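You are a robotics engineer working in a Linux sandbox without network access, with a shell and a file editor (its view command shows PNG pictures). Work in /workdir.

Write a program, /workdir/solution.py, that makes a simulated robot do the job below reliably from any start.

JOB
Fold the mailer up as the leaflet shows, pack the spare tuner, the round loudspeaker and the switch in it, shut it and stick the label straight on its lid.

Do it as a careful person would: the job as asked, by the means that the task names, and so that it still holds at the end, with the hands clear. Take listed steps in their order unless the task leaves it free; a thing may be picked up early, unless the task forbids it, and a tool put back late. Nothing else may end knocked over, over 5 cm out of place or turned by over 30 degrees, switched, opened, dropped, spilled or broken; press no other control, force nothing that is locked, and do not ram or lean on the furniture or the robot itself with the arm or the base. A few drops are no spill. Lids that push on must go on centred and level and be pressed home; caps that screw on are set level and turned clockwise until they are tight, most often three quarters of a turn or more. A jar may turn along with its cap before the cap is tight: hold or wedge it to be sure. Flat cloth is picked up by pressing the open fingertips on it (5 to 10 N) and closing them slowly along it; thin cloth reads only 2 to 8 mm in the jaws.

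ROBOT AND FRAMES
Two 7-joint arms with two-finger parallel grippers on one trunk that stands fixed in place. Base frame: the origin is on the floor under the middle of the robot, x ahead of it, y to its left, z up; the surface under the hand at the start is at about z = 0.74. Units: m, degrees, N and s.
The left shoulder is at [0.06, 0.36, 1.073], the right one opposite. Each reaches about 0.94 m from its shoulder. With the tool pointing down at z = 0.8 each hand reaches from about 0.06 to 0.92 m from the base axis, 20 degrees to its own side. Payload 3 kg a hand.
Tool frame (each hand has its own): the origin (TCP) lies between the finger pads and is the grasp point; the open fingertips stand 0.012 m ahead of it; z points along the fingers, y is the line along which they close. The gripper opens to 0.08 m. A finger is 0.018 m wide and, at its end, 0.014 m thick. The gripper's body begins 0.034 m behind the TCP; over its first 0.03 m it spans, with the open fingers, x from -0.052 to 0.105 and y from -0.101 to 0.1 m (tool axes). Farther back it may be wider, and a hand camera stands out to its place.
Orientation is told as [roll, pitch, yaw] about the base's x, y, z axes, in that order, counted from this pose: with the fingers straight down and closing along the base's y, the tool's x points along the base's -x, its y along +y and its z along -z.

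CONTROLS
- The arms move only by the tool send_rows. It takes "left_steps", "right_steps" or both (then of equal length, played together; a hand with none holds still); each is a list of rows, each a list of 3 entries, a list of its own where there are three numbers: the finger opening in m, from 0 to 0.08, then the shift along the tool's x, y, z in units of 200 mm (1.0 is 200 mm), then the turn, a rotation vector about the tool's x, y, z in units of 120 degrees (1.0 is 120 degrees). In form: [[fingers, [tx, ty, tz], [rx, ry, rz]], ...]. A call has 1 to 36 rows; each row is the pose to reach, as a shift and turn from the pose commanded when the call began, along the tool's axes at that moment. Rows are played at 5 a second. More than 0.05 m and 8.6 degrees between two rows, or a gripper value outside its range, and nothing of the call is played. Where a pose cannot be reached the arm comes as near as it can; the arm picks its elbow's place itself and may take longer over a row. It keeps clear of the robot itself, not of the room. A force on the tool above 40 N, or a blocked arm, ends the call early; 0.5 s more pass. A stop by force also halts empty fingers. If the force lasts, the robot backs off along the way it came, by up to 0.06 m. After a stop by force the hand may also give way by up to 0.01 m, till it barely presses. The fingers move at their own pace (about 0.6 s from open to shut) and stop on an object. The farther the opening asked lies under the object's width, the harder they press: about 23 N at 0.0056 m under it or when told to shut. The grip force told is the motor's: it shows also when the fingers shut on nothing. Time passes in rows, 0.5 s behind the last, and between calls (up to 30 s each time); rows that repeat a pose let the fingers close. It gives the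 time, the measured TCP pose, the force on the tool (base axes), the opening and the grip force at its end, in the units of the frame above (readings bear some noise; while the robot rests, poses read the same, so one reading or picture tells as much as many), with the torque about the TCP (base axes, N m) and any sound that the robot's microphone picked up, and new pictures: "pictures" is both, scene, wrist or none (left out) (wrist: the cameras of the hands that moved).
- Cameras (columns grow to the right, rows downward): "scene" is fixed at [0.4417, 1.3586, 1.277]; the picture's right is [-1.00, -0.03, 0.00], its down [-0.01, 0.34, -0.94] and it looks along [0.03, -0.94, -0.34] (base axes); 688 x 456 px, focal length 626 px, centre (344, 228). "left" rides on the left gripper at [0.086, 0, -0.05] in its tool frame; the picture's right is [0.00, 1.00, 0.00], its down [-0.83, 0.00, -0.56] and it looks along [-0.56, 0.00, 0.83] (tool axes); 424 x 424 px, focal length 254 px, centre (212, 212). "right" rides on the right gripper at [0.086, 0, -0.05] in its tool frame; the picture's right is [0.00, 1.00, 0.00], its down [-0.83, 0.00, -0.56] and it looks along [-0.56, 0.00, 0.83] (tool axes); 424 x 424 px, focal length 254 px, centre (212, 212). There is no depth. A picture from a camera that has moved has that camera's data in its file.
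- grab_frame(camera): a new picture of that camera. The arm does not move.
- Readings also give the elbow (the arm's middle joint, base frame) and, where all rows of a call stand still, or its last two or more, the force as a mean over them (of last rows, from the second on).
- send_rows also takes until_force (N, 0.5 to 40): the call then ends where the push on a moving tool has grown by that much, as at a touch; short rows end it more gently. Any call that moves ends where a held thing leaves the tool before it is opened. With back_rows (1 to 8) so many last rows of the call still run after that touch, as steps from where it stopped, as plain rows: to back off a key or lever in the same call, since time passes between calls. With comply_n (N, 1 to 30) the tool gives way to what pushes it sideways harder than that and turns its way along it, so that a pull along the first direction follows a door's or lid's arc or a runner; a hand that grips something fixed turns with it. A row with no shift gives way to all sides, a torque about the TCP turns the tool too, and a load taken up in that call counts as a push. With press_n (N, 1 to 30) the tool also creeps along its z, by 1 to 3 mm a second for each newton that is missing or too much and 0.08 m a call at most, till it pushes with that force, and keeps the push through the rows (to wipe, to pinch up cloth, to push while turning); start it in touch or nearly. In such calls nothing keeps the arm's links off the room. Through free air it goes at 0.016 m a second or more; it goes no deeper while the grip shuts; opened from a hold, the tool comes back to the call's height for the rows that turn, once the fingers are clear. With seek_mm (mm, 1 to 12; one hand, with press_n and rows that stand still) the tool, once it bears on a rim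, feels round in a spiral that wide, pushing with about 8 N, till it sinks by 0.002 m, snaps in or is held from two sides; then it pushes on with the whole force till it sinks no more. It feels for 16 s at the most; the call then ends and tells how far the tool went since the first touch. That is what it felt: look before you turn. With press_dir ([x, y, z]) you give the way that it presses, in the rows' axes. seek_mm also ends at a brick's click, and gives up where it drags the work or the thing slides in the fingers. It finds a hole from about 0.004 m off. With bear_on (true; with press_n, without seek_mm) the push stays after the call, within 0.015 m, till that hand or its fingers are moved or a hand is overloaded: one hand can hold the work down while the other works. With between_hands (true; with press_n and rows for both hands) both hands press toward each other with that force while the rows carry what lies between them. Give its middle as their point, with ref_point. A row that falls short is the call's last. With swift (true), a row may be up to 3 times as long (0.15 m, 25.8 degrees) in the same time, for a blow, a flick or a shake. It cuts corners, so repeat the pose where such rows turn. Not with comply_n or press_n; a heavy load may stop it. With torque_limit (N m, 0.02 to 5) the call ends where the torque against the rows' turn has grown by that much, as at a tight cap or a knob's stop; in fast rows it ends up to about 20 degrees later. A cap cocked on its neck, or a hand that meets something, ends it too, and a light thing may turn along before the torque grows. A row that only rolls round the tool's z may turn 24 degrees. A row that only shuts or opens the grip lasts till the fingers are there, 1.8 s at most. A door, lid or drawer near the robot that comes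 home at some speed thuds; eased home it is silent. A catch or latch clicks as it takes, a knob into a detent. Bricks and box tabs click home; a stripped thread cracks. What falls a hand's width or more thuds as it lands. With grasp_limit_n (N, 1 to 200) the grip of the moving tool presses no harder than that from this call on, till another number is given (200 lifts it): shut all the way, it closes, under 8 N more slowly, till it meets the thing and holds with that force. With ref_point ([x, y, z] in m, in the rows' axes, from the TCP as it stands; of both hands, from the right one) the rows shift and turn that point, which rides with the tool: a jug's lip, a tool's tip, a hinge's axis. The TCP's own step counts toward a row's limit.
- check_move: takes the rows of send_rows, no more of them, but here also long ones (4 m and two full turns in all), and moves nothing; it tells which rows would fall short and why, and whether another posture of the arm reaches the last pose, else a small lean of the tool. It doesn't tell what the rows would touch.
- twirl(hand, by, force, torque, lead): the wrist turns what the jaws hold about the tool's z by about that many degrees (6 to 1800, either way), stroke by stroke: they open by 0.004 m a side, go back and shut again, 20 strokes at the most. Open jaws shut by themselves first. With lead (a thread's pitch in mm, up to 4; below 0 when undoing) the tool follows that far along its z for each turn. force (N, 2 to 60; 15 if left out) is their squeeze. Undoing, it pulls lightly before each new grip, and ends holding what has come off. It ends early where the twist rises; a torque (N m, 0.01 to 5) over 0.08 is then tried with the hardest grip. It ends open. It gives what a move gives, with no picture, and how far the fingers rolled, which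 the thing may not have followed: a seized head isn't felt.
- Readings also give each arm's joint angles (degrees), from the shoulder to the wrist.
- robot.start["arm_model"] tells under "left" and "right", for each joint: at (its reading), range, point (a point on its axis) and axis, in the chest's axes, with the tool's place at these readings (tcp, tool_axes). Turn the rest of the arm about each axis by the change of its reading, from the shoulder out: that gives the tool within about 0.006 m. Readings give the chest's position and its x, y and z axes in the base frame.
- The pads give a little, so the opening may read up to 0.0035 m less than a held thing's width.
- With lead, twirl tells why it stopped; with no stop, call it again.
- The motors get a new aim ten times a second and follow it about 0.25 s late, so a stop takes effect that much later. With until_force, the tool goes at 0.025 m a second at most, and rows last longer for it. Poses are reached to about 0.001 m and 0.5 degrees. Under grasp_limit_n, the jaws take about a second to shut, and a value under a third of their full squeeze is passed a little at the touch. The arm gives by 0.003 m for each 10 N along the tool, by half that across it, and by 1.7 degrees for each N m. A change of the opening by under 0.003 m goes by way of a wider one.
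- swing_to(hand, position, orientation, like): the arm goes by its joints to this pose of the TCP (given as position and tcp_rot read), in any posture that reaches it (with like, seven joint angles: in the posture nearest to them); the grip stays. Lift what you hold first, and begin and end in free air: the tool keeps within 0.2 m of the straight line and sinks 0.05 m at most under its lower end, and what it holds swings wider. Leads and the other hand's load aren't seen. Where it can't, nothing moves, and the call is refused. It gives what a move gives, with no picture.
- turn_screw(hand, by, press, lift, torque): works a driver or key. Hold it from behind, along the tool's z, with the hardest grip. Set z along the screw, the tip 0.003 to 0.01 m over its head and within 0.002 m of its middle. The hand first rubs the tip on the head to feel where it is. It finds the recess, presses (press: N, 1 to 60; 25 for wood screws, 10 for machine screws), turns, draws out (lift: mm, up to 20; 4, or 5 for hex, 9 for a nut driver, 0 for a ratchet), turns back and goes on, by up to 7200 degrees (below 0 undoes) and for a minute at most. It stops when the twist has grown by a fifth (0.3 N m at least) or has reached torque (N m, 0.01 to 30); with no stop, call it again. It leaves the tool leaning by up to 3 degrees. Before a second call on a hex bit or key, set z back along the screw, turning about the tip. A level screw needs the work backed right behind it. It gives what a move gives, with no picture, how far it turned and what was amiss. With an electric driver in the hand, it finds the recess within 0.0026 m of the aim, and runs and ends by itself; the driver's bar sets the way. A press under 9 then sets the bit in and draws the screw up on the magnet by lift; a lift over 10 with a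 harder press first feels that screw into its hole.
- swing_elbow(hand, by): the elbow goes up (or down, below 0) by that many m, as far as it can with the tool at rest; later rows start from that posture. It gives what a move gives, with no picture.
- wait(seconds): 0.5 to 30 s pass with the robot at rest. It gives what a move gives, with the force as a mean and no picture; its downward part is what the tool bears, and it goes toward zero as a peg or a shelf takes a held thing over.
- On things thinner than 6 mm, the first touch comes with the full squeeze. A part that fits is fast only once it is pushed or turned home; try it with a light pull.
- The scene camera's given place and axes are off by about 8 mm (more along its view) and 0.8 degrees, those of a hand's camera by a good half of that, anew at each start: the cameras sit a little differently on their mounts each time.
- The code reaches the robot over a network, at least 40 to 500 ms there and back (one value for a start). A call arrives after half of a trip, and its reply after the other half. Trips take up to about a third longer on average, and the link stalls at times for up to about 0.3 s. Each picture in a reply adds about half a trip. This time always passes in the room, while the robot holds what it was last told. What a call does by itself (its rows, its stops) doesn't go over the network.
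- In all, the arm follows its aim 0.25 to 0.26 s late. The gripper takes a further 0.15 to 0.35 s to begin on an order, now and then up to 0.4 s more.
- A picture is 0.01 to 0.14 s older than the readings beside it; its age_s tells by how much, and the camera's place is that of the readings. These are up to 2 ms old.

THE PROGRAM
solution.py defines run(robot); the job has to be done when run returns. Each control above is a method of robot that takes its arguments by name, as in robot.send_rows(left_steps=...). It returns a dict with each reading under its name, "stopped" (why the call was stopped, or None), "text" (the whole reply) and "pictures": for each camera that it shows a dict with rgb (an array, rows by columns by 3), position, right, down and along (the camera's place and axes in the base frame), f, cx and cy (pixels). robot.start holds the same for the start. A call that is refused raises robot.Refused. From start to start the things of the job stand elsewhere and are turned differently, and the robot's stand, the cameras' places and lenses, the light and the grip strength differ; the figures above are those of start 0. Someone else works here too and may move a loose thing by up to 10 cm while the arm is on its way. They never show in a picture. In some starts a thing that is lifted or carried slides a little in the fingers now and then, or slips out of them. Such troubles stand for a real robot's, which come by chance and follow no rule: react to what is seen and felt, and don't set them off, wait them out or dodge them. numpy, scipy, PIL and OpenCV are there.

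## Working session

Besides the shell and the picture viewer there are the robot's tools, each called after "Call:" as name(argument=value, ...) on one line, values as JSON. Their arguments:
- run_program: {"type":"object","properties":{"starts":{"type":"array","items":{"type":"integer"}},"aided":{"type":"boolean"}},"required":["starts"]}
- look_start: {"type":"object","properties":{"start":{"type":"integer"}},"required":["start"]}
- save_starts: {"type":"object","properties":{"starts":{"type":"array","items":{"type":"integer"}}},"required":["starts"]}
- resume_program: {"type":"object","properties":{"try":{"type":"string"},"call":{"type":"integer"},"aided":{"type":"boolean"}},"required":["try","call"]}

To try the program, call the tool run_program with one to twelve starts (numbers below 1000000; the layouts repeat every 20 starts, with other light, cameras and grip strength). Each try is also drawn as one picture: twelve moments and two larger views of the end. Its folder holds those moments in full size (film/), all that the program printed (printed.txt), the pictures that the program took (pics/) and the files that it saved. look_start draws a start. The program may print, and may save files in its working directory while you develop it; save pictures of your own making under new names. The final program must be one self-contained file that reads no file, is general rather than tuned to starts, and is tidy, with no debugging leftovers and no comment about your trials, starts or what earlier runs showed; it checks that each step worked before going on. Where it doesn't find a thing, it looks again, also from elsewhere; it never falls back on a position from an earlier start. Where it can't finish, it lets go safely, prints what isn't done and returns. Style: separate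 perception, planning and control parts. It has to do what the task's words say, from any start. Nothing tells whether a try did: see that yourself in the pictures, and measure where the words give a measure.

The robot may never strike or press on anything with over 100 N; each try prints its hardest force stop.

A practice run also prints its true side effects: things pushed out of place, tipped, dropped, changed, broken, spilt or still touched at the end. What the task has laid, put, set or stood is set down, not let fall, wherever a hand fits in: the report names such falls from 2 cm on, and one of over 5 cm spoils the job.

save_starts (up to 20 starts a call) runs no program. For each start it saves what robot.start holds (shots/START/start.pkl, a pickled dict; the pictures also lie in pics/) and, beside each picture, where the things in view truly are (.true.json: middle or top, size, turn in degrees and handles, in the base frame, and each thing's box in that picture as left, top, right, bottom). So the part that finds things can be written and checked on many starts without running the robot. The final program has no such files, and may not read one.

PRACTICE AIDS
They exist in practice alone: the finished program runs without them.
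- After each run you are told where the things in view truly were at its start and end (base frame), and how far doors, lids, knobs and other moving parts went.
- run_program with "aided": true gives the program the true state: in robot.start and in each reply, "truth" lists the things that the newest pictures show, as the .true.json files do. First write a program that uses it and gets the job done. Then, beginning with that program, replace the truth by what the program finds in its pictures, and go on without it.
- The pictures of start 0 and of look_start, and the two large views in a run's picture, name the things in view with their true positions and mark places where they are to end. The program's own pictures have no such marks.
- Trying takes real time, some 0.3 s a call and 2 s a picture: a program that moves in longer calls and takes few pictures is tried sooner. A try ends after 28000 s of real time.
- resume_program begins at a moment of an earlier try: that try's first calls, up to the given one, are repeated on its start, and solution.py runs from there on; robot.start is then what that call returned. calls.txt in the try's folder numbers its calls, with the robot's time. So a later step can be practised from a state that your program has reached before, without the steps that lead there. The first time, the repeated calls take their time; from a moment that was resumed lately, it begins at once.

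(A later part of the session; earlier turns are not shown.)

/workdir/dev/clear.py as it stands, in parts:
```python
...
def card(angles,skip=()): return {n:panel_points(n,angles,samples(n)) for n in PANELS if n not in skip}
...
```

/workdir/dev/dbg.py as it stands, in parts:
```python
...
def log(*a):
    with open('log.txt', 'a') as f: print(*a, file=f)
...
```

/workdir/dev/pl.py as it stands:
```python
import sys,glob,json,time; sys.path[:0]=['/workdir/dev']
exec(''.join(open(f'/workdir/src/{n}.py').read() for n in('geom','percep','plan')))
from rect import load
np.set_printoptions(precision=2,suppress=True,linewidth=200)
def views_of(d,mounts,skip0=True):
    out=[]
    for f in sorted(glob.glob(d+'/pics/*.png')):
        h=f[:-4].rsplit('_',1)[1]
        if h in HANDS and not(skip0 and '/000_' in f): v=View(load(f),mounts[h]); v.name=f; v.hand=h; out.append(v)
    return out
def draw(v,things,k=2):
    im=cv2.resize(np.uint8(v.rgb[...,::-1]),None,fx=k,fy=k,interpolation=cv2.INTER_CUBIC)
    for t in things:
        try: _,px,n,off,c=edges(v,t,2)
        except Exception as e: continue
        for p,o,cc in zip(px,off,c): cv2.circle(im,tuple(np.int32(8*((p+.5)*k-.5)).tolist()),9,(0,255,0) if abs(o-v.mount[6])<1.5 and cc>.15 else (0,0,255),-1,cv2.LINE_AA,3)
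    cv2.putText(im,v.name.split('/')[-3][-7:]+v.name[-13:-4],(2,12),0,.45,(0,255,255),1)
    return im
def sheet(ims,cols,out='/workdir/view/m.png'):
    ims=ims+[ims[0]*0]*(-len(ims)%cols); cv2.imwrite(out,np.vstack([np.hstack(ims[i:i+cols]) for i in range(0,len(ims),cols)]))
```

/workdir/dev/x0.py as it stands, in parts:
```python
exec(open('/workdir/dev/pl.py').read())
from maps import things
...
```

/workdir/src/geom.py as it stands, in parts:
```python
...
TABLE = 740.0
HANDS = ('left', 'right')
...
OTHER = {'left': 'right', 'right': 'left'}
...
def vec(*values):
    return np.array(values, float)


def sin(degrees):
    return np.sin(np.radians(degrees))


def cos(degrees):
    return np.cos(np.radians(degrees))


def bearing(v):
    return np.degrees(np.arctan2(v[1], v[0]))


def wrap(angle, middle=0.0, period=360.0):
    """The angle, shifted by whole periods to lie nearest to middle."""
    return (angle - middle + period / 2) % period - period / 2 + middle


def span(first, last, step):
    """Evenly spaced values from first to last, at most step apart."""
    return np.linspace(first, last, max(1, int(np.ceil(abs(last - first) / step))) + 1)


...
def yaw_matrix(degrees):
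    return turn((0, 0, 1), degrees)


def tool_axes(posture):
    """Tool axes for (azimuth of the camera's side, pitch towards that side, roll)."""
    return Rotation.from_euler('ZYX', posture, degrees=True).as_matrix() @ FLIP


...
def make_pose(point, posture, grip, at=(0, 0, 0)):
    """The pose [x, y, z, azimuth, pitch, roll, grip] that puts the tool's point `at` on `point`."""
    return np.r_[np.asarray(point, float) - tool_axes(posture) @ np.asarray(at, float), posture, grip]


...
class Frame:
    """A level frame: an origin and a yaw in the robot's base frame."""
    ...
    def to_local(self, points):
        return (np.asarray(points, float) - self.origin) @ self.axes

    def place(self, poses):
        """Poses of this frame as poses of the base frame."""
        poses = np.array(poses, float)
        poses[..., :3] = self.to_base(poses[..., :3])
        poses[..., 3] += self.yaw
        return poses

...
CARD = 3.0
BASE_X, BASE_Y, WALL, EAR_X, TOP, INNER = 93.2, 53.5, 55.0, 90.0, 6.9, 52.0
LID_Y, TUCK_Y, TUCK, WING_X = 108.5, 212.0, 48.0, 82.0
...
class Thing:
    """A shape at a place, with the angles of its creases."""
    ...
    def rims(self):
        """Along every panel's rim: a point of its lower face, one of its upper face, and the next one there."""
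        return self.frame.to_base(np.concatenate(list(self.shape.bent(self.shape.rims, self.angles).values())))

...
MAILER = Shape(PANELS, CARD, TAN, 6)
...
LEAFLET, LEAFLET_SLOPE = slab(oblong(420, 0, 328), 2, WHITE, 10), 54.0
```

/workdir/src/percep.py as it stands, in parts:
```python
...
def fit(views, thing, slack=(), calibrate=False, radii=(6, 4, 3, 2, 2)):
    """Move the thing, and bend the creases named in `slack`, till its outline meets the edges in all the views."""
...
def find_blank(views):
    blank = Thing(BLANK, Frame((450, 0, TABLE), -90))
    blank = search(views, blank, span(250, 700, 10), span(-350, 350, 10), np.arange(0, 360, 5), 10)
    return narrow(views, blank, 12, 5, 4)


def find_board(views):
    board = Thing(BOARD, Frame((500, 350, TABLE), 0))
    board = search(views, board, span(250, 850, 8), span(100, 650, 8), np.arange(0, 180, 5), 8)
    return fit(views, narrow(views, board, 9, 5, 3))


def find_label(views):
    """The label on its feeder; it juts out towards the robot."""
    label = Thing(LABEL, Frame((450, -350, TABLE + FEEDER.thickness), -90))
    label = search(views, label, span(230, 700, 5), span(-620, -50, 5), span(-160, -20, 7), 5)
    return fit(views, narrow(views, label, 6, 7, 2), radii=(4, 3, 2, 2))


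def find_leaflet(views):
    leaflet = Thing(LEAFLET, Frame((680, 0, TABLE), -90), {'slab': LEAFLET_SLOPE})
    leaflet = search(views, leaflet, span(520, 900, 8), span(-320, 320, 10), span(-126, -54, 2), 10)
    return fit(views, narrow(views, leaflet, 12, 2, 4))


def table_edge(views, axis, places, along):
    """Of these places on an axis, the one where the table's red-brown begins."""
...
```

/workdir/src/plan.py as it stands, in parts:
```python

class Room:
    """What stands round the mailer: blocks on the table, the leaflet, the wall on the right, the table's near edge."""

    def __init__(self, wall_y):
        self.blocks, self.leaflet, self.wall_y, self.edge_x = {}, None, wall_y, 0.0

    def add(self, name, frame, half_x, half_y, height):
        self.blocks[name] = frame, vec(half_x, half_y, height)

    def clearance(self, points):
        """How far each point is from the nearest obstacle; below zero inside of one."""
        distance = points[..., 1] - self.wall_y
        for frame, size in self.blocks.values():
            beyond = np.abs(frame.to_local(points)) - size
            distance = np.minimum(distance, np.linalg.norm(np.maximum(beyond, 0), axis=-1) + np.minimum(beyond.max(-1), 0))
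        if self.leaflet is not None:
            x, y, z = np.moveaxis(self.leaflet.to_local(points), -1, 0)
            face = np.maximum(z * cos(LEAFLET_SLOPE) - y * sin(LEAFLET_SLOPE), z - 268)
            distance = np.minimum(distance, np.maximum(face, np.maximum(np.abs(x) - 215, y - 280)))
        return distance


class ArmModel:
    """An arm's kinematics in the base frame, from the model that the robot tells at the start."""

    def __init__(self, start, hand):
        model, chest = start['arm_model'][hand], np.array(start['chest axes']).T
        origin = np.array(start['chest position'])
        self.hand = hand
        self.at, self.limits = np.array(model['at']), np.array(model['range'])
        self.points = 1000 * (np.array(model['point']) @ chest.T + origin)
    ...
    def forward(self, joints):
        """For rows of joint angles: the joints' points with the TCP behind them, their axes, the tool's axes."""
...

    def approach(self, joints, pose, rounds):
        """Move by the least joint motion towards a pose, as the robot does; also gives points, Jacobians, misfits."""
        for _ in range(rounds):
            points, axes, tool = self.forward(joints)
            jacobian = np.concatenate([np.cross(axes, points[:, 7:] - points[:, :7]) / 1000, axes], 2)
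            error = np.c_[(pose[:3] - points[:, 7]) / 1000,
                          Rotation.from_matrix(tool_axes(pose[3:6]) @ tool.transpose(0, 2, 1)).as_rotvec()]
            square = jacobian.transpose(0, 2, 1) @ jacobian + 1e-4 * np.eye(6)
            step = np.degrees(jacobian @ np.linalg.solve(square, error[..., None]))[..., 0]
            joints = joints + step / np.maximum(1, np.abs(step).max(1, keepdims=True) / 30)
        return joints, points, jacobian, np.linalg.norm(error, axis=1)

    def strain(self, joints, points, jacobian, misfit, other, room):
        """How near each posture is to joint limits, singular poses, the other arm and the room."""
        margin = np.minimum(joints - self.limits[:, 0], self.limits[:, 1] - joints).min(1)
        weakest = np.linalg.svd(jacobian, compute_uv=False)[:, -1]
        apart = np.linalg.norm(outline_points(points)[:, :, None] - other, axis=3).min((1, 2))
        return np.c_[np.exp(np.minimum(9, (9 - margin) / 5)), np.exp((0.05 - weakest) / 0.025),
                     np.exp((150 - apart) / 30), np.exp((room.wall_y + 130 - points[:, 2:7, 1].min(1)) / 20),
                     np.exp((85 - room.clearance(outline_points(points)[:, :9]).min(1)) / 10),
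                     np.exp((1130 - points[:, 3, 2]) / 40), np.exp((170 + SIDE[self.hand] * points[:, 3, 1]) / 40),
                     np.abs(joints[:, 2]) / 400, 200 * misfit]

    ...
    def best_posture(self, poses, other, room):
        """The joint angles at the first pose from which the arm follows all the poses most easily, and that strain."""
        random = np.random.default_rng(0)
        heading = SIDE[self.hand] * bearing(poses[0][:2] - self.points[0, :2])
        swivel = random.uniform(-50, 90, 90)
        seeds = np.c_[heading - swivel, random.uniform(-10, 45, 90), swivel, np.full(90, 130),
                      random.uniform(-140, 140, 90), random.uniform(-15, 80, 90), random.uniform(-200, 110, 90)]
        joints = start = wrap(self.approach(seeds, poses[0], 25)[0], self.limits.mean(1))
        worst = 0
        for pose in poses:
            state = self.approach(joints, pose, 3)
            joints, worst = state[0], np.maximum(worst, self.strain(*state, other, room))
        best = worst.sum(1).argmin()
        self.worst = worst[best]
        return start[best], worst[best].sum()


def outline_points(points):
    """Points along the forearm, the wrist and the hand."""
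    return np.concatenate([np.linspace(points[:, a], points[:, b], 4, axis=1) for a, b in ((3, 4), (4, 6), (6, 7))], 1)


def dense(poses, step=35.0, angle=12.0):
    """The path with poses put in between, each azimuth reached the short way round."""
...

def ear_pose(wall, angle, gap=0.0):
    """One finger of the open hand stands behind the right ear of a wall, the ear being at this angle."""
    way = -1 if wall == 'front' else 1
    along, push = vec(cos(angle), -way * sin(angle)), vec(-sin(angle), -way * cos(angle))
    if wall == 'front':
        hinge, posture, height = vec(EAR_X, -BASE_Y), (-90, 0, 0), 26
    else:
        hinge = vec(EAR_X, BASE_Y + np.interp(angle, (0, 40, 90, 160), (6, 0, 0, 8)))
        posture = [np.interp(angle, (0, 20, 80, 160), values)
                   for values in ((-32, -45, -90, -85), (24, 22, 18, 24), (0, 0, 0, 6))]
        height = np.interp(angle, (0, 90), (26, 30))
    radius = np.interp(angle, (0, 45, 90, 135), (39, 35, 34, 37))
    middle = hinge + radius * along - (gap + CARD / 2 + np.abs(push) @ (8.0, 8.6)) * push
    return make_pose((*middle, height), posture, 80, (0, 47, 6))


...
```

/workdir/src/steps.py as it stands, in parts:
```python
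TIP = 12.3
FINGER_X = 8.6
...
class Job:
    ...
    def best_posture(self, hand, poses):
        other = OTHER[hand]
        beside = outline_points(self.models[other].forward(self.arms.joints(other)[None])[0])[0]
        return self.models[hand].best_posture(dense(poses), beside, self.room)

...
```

```bash
cd /workdir && for r in 055_start16 058_start16; do echo "### $r"; awk '/^def true_part/{f=1} f' runs/$r/solution.py | tail -n +4 | cut -c1-260; done; cut -c1-200 runs/055_start16/log.txt | head -20; cut -c1-200 runs/058_start16/log.txt | head
```

```text
### 055_start16
def run(robot):
    job = begin(robot); A = job.arms
    try:
        t = TRUTH['label']; L = Frame((*(vec(*t['centre'][:2]) * 1000), 815), t['yaw'])
        loc = lambda p: job.box.local(L.place(p))
        def rep(tag, cams='right', F=L):
            for c in cams.split(): A.look(c)
            t = TRUTH['label']; f = TRUTH.get('label feeder', t); h = 'right'
            log(CALL[0], A.reading['clock'], tag, F.local(A.pose(h))[:3], 'F', F.axes.T @ A.force(h), 'g%.1f' % A.opening(h), 'label', F.to_local(vec(*t['centre']) * 1000), t['yaw'], t.get('tilt'), t['foot_top_z'], 'feeder', f.get('tilt'))
        p = L.local(A.aim['right'])
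        job.go({'right': loc(shifted(p, y=-2, z=10))}, speed=10, rest=2); rep('pull')
        S = []
        for k in range(60):
            A.wait(2); S.append(round(float(np.linalg.norm(A.force('right')))))
            if S[-1] < 1.5: break
        log(S); rep('after')
        mark(job, 'free')
        for z in (16, 24, 36, 60):
            job.go({'right': loc(shifted(p, y=-2, z=z))}, speed=15, rest=2); rep(z)
        A.wait(10); rep('later', 'right scene')
        mark(job, 'up')
    except Trouble as e:
        log('TROUBLE', e)
### 058_start16
def run(robot):
    job = begin(robot); A = job.arms
    try:
        G = Frame(job.box.to_base((15, 0, 55.5)), job.box.yaw)
        loc = lambda p: job.box.local(G.place(p))
        def rep(tag, cams='left', F=G):
            for c in cams.split(): A.look(c)
            t = TRUTH['label']; h = 'right'; b = job.box.to_local(vec(*TRUTH['mailer lid']['centre']) * 1000)
            log(CALL[0], tag, F.local(A.pose(h))[:3], 'F', F.axes.T @ A.force(h), 'g%.1f' % A.opening(h), 'L', F.local(A.pose('left'))[:3], F.axes.T @ A.force('left'), 'label', F.to_local(vec(*t['centre']) * 1000), t['yaw'], t.get('tilt'), t['foot_top_z'], 'bo
        p = shifted(label_pose(36, 32, 16, 20), y=-2, grip=0)
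        job.go({'right': loc(shifted(p, z=9))}, speed=10)
        hold = loc(press_pose(0, 24, (90, 28, 0), 14, 1))
        job.enter('left', [shifted(hold, z=25, y=30), shifted(hold, z=6)])
        job.go({'left': shifted(hold, z=6)}, speed=40); rep('over')
        job.press('left', hold, 9); rep('pressed')
        mark(job, 'pressed')
        job.go({'right': loc(shifted(p, z=11, grip=6))}, rest=3); rep('open')
        for y in (-1, -2, -4):
            job.go({'right': loc(shifted(p, y=y, z=11 - y * 0.7, grip=6))}, speed=8, rest=2); rep(y)
        S = []
        for k in range(40):
            if np.linalg.norm(A.force('right')) < 1.2: break
            A.wait(2); S.append(round(float(np.linalg.norm(A.force('right')))))
        log(S)
        for y in (-8, -16, -25):
            job.go({'right': loc(shifted(p, y=y, z=11 - y * 0.7, grip=6))}, speed=8, rest=2); rep(y)
        job.lift('left', 30)
        rep('end', 'scene left')
        mark(job, 'off')
    except Trouble as e:
        log('TROUBLE', e)
424 924.3 pull [ -2.7 -28.1  20.7] F [  0.    6.  -14.4] g0.2 label [ 0.  0. 13.] -99.0 4 [0.82, 0.836] feeder 4
[14, 12, 12, 11, 10, 10, 10, 8, 9, 8, 8, 9, 9, 8, 8, 8, 8, 8, 8, 8, 8, 8, 5, 0]
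449 989.1 after [ -2.9 -30.   23.2] F [0.  0.1 0.1] g0.2 label [ 0.  0. 11.] -99.0 14 [0.815, 0.837] feeder 0
== free call 449
451 990.8 16 [ -2.6 -29.8  29.9] F [-0.1  0.1  0.4] g0.2 label [ 0.  0. 14.] -99.0 22 [0.815, 0.844] feeder 0
453 992.8 24 [ -2.4 -31.2  38.2] F [-0.2  0.2  0.4] g0.2 label [ 0.3 -2.  19. ] -99.0 33 [0.815, 0.852] feeder 0
455 995.2 36 [ -2.1 -30.   50.1] F [-0.1 -0.1 -0.1] g0.2 label [ 0.5 -3.  28. ] -99.0 42 [0.821, 0.866] feeder 0
457 998.2 60 [ -2.1 -29.2  72.4] F [-0.1 -0.2  0.3] g0.2 label [ 0.3 -2.  51. ] -99.0 42 [0.843, 0.888] feeder 0
460 1009.1 later [ -2.  -29.3  72.4] F [-0.1  0.   0.1] g0.2 label [ 0.3 -2.  51. ] -99.0 42 [0.843, 0.888] feeder 0
== up call 460
   posture left [  12.   36.   28.   76.    1.   94. -141.] strain 21.7 [ 0.   0.1 21.3  0.   0.1  0.1  0.1  0. ]
484 over [ -2.6 -27.6  21.8] F [-0.2  0.5 -0.2] g0.2 L [ 1.1 30.9 20.2] [-0.3 -0.7 -0.3] label [-0.5  4.1 11.5] -89.0 9 [0.797, 0.816] box [0.5 0.1] lid 91.2
[486] pressed l:[16.1 30.7 72.5] F[ 2.1 -1.5  9.1] g14.1 | d(0.2,0.2,0.2) z-0 t0 bw=91 fw=88 llw?=96 l=91 rlw=93 tf=88
487 pressed [ -2.5 -27.2  21.7] F [-0.3  2.  -0.9] g0.2 L [ 1.1 30.7 17. ] [ 2.1 -1.5  9.1] label [ 0.5  4.1 10.5] -89.0 17 [0.796, 0.816] box [0.5 0.1] lid 91.3
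== pressed call 487
489 open [ -3.1 -28.2  25.4] F [-0.6  1.6 -0.5] g6.7 L [ 0.8 30.7 17. ] [ 1.6 -1.5  9. ] label [-0.5  4.1 10.5] -89.0 13 [0.796, 0.815] box [0.5 0.1] lid 91.3
491 -1 [ -2.4 -30.   25.5] F [ 0.1  0.  -0.2] g6.7 L [ 0.8 30.8 17. ] [ 1.4 -1.5  8.8] label [-0.5  3.1  9.5] -89.0 12 [0.796, 0.814] box [0.5 0.1] lid 91.3
493 -2 [ -2.2 -31.   26.5] F [ 0.1 -0.2 -0.2] g6.7 L [ 0.8 30.8 17. ] [ 1.5 -1.5  9.1] label [-0.5  3.1  9.5] -89.0 11 [0.796, 0.814] box [0.5 0.1] lid 91.3
495 -4 [ -2.9 -33.1  28. ] F [-0.3 -0.2 -0.1] g6.7 L [ 0.7 30.8 17. ] [ 1.5 -1.   9.2] label [-0.5  4.1  9.5] -89.0 11 [0.796, 0.814] box [0.5 0.1] lid 91.3
[]
```

```bash
cd /workdir && mkdir -p old && cp src/steps.py old/steps_v1.py && cp src/plan.py old/plan_v1.py && python - <<'E'
import re
p=open('src/plan.py').read()
old=p[p.index("class Room:"):p.index("class ArmModel:")]
new='''TIP, FINGER_X = 12.3, 8.6
HIGH = 285.0
STAND_X = 215.0
BACK_CHAIN = TUCK_Y + TUCK - BASE_Y
HAND_BODY = np.array([(x, y, -34) for x in (-18, 18) for y in (-101, -50, 50, 101)]
                     + [(x, y, -34) for x in (-52, 70, 105) for y in (-17, 17)]
                     + [(0, -103, -100), (0, 103, -100), (105, 0, -70)]
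                     + [(46 * cos(a), 46 * sin(a), z) for a in range(0, 360, 90) for z in (-140, -215)])


def hand_points(poses):
    """The corners of the fingers, the gripper's body and the camera at these poses."""
    points = []
    for pose in poses:
        fingers = [(x, side * (pose[6] / 2 + thickness), z)
                   for x in (-FINGER_X, FINGER_X) for side in (-1, 1) for thickness, z in ((14, TIP), (26, -30))]
        points.append(pose[:3] + np.r_[HAND_BODY, fingers] @ tool_axes(pose[3:6]).T)
    return np.concatenate(points)


def card_points(angles):
    """Points along the rims of the mailer's panels, in its own frame."""
    return Thing(MAILER, Frame((0, 0, 0), 0), angles).rims()[::4, 0]


class Room:
    """What stands round the mailer: blocks on the table, the leaflet, the wall on the right, the table's near edge."""

    def __init__(self, wall_y):
        self.blocks, self.leaflet, self.wall_y, self.edge_x = {}, None, wall_y, STAND_X

    def add(self, name, frame, half_x, half_y, height):
        self.blocks[name] = Frame((*frame.origin[:2], TABLE), frame.yaw), vec(half_x, half_y, height)

    def clearance(self, points):
        """How far each point is from the nearest obstacle; below zero inside of one."""
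        distance = points[..., 1] - self.wall_y
        for frame, size in self.blocks.values():
            beyond = np.abs(frame.to_local(points)) - size
            distance = np.minimum(distance, np.linalg.norm(np.maximum(beyond, 0), axis=-1) + np.minimum(beyond.max(-1), 0))
        if self.leaflet is not None:
            x, y, z = np.moveaxis(self.leaflet.to_local(points), -1, 0)
            face = np.maximum(z * cos(LEAFLET_SLOPE) - y * sin(LEAFLET_SLOPE), z - 268)
            distance = np.minimum(distance, np.maximum(face, np.maximum(np.abs(x) - 215, y - 280)))
        return distance

    def crowding(self, points, origins, yaw):
        """For each origin of the mailer, a cost that rises as its points near an obstacle or its base the table's edge."""
        placed = origins[:, None] + points @ yaw_matrix(yaw).T
        gap = np.minimum(self.clearance(placed), np.maximum(placed[..., 0] - STAND_X + 20, placed[..., 2] - TABLE)).min(1)
        margin = origins[:, 0] - BASE_X * abs(cos(yaw)) - BASE_Y * abs(sin(yaw)) - self.edge_x
        return 20 * np.logaddexp(0, -gap / 5) + 10 * np.logaddexp(0, -margin / 5)

    def drag_path(self, points, start, goal):
        """Frames that take the mailer with these points from start to goal, clear of what stands round it."""
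        shift, swing = goal.origin - start.origin, wrap(goal.yaw - start.yaw)
        count = int(max(np.linalg.norm(shift) / 30, abs(swing) / 10)) + 1
        shares = np.r_[0, 0, np.linspace(0, 1, count + 1), 1, 1]
        offsets = np.stack(np.meshgrid(span(-150, 150, 15), span(-150, 150, 15), 0), -1).reshape(-1, 3)
        detours = ((offsets[:, None] - offsets) ** 2).sum(2) / 50 ** 2
        direct = np.linalg.norm(offsets, axis=1).argmin()
        costs, choices = np.where(np.arange(len(offsets)) == direct, 0, np.inf), []
        for share in shares[1:]:
            choices.append((costs + detours).argmin(1))
            costs = (costs + detours).min(1) + self.crowding(points, start.origin + share * shift + offsets,
                                                             start.yaw + share * swing)
        frames, chosen = [], direct
        for share, choice in zip(shares[:0:-1], choices[::-1]):
            frames.append(Frame(start.origin + share * shift + offsets[chosen], start.yaw + share * swing))
            chosen = choice[chosen]
        return frames[::-1]


'''
p=p.replace(old,new)
add='''def best_place(room, models, start, shapes, work):
    """Where the mailer has room for these shapes, and the hands for their paths; `work` holds (hand, poses)."""
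    points = np.concatenate([*map(card_points, shapes), *[hand_points(poses) for _, poses in work]])
    points = points[np.unique(np.round(points / 6), axis=0, return_index=True)[1]]
    origins = np.stack(np.meshgrid(span(330, 570, 15), span(-240, 210, 15), TABLE), -1).reshape(-1, 3)
    liking = (((origins[:, :2] - (490, 0)) / (150, 250)) ** 2).sum(1) + np.linalg.norm(origins - start.origin, axis=1) / 500
    yaws = span(-130, -50, 10)
    costs = np.concatenate([room.crowding(points, origins, yaw) + liking + ((yaw + 90) / 30) ** 2 for yaw in yaws])
    places = np.concatenate([np.c_[origins, np.full(len(origins), yaw)] for yaw in yaws])
    shunned, options = np.zeros(len(costs)), []
    for _ in range(8):
        k = (costs + shunned).argmin()
        frame, strains, beside = Frame(places[k, :3], places[k, 3]), [], {}
        for hand, poses in work:
            joints, strain = models[hand].best_posture(frame.place(poses), beside.get(OTHER[hand]), room)
            beside[hand] = models[hand].outline(joints)
            strains.append(strain)
        options.append((costs[k] + sum(strains), frame))
        log('     place', places[k], 'cost %.1f' % costs[k], 'crowd %.1f' % room.crowding(points, places[k:k + 1, :3], places[k, 3])[0], np.array(strains))
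        shunned += sum(strains) * np.exp(-(((places - places[k]) / (50, 60, 1, 15)) ** 2).sum(1))
        if (costs + shunned).min() > min(cost for cost, _ in options) - 0.8:
            break
    return min(options, key=lambda option: option[0])[1]


def press_pose(x, y, posture, grip, z=CARD):
    """The fingertips stand over this place, their lowest corner at this height."""
    droop = np.abs(tool_axes(posture)[2, :2]) @ (FINGER_X - 1, grip / 2 + 13)
    return make_pose((x, y, z + droop), posture, grip, (0, 0, TIP))


def arc_point(crease, outward, angle, radius, under):
    """A point of a panel that stands at this angle, `under` below the middle of the card."""
    reach = radius * cos(angle) + under * sin(angle)
    return vec(crease[0] + outward[0] * reach, crease[1] + outward[1] * reach,
               CARD / 2 + radius * sin(angle) - under * cos(angle))


def push_pose(crease, outward, length, angle, posture, grip, gap=0.0, depth=9.0):
    """The fingers' narrow side pushes a panel from behind: at its rim while it is low, then on its face."""
    axes = tool_axes(posture)
    face = -np.sign(axes[:2, 0] @ outward)
    slope = bearing((-axes[:2, 2] @ outward, -axes[2, 2]))
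    if angle <= slope:
        point, at = arc_point(crease, outward, angle, length, CARD / 2), (face * (FINGER_X + gap), 0, TIP - depth)
    else:
        point, at = arc_point(crease, outward, angle, length - depth, CARD / 2 + gap), (face * FINGER_X, 0, TIP)
    return make_pose(point, posture, grip, at)


'''
p=p.replace("def ear_pose(",add+"def ear_pose(")
p=p.replace("apart = np.linalg.norm(outline_points(points)[:, :, None] - other, axis=3).min((1, 2))",
"apart = np.full(len(joints), np.inf)\n        if other is not None:\n            apart = np.linalg.norm(outline_points(points)[:, :, None] - other, axis=3).min((1, 2))")
p=p.replace("    def approach(self, joints, pose, rounds):","    def outline(self, joints):\n        return outline_points(self.forward(joints[None])[0])[0]\n\n    def approach(self, joints, pose, rounds):")
p=p.replace("        for pose in poses:\n            state","        for pose in dense(poses):\n            state")
open('src/plan.py','w').write(p)
E
cat > dev/rooms.py <<'E'
exec(open('/workdir/dev/pl.py').read())
import pickle
out={}
for s in range(20):
    d=glob.glob(f'/workdir/runs/06[01]_start{s}')[0]; mounts={h:np.zeros(7) for h in HANDS}
    A=views_of(d,mounts); V=A[:2]; C=A[2:8]
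    t=fit(C,find_blank(C[::3]),calibrate=True,radii=(9,6,4,3,2,2))
    f=lambda t:(t.frame.origin.tolist(),t.frame.yaw)
    out[s]=dict(box=f(t),board=f(find_board(V)),label=f(find_label(V)),leaflet=f(find_leaflet(V)),wall=table_edge(V,1,span(-900,-380,4),span(380,700,10)),edge=table_edge(A[:8],0,span(190,420,4),span(-400,500,10)),mounts=mounts)
    print(s,{k:np.r_[v[0][:2],v[1]].round().tolist() if isinstance(v,tuple) else round(v) for k,v in out[s].items() if k!='mounts'},flush=True)
pickle.dump(out,open('/workdir/dev/rooms.pkl','wb'))
E
time python dev/rooms.py
```

```text
0 {'box': [498.0, 7.0, 40.0], 'board': [519.0, 411.0, 7.0], 'label': [453.0, -247.0, -80.0], 'leaflet': [738.0, -2.0, -106.0], 'wall': -588, 'edge': 285}
1 {'box': [545.0, -58.0, 38.0], 'board': [582.0, 372.0, 115.0], 'label': [497.0, -402.0, -77.0], 'leaflet': [738.0, -53.0, -95.0], 'wall': -684, 'edge': 289}
2 {'box': [314.0, -48.0, 275.0], 'board': [482.0, 360.0, 125.0], 'label': [317.0, -341.0, -92.0], 'leaflet': [639.0, -134.0, -92.0], 'wall': -684, 'edge': 190}
3 {'box': [407.0, -33.0, 241.0], 'board': [430.0, 287.0, 19.0], 'label': [396.0, -409.0, -117.0], 'leaflet': [676.0, -133.0, -99.0], 'wall': -736, 'edge': 246}
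4 {'box': [339.0, 46.0, 263.0], 'board': [408.0, 429.0, 39.0], 'label': [336.0, -244.0, -109.0], 'leaflet': [645.0, 138.0, -77.0], 'wall': -584, 'edge': 190}
5 {'box': [461.0, -35.0, 296.0], 'board': [677.0, 294.0, 48.0], 'label': [522.0, -421.0, -99.0], 'leaflet': [790.0, -94.0, -99.0], 'wall': -736, 'edge': 333}
6 {'box': [381.0, -36.0, 243.0], 'board': [342.0, 267.0, 134.0], 'label': [424.0, -388.0, -81.0], 'leaflet': [641.0, -71.0, -79.0], 'wall': -736, 'edge': 190}
7 {'box': [538.0, -95.0, 34.0], 'board': [660.0, 314.0, 77.0], 'label': [455.0, -413.0, -113.0], 'leaflet': [744.0, -41.0, -96.0], 'wall': -684, 'edge': 285}
8 {'box': [352.0, -84.0, 297.0], 'board': [393.0, 217.0, 100.0], 'label': [438.0, -483.0, -74.0], 'leaflet': [691.0, -98.0, -86.0], 'wall': -736, 'edge': 242}
9 {'box': [344.0, 73.0, 277.0], 'board': [403.0, 420.0, 155.0], 'label': [431.0, -363.0, -104.0], 'leaflet': [690.0, -37.0, -97.0], 'wall': -636, 'edge': 230}
10 {'box': [482.0, -186.0, 349.0], 'board': [633.0, 260.0, 8.0], 'label': [455.0, -447.0, -76.0], 'leaflet': [741.0, -102.0, -93.0], 'wall': -728, 'edge': 293}
11 {'box': [476.0, 173.0, 281.0], 'board': [710.0, 497.0, 107.0], 'label': [554.0, -139.0, -121.0], 'leaflet': [794.0, 35.0, -98.0], 'wall': -532, 'edge': 345}
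12 {'box': [318.0, -32.0, 255.0], 'board': [307.0, 359.0, 5.0], 'label': [331.0, -374.0, -106.0], 'leaflet': [642.0, 7.0, -82.0], 'wall': -684, 'edge': 190}
13 {'box': [425.0, -60.0, 328.0], 'board': [620.0, 328.0, 82.0], 'label': [480.0, -377.0, -61.0], 'leaflet': [743.0, -20.0, -98.0], 'wall': -684, 'edge': 285}
14 {'box': [491.0, -104.0, 285.0], 'board': [555.0, 298.0, 144.0], 'label': [541.0, -460.0, -65.0], 'leaflet': [796.0, -47.0, -94.0], 'wall': -736, 'edge': 345}
15 {'box': [513.0, 24.0, 176.0], 'board': [628.0, 421.0, 19.0], 'label': [485.0, -401.0, -61.0], 'leaflet': [725.0, -63.0, -90.0], 'wall': -636, 'edge': 285}
16 {'box': [436.0, -97.0, 346.0], 'board': [496.0, 346.0, 113.0], 'label': [437.0, -419.0, -98.0], 'leaflet': [742.0, -31.0, -91.0], 'wall': -684, 'edge': 285}
17 {'box': [503.0, -6.0, 58.0], 'board': [474.0, 406.0, 155.0], 'label': [366.0, -393.0, -96.0], 'leaflet': [681.0, -61.0, -101.0], 'wall': -684, 'edge': 242}
18 {'box': [438.0, 40.0, 263.0], 'board': [640.0, 430.0, 156.0], 'label': [535.0, -276.0, -89.0], 'leaflet': [766.0, 21.0, -96.0], 'wall': -636, 'edge': 333}
19 {'box': [451.0, -1.0, 261.0], 'board': [569.0, 399.0, 14.0], 'label': [420.0, -330.0, -113.0], 'leaflet': [722.0, 7.0, -83.0], 'wall': -636, 'edge': 297}
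real	1m52.627s
user	1m36.758s
sys	0m43.709s
```

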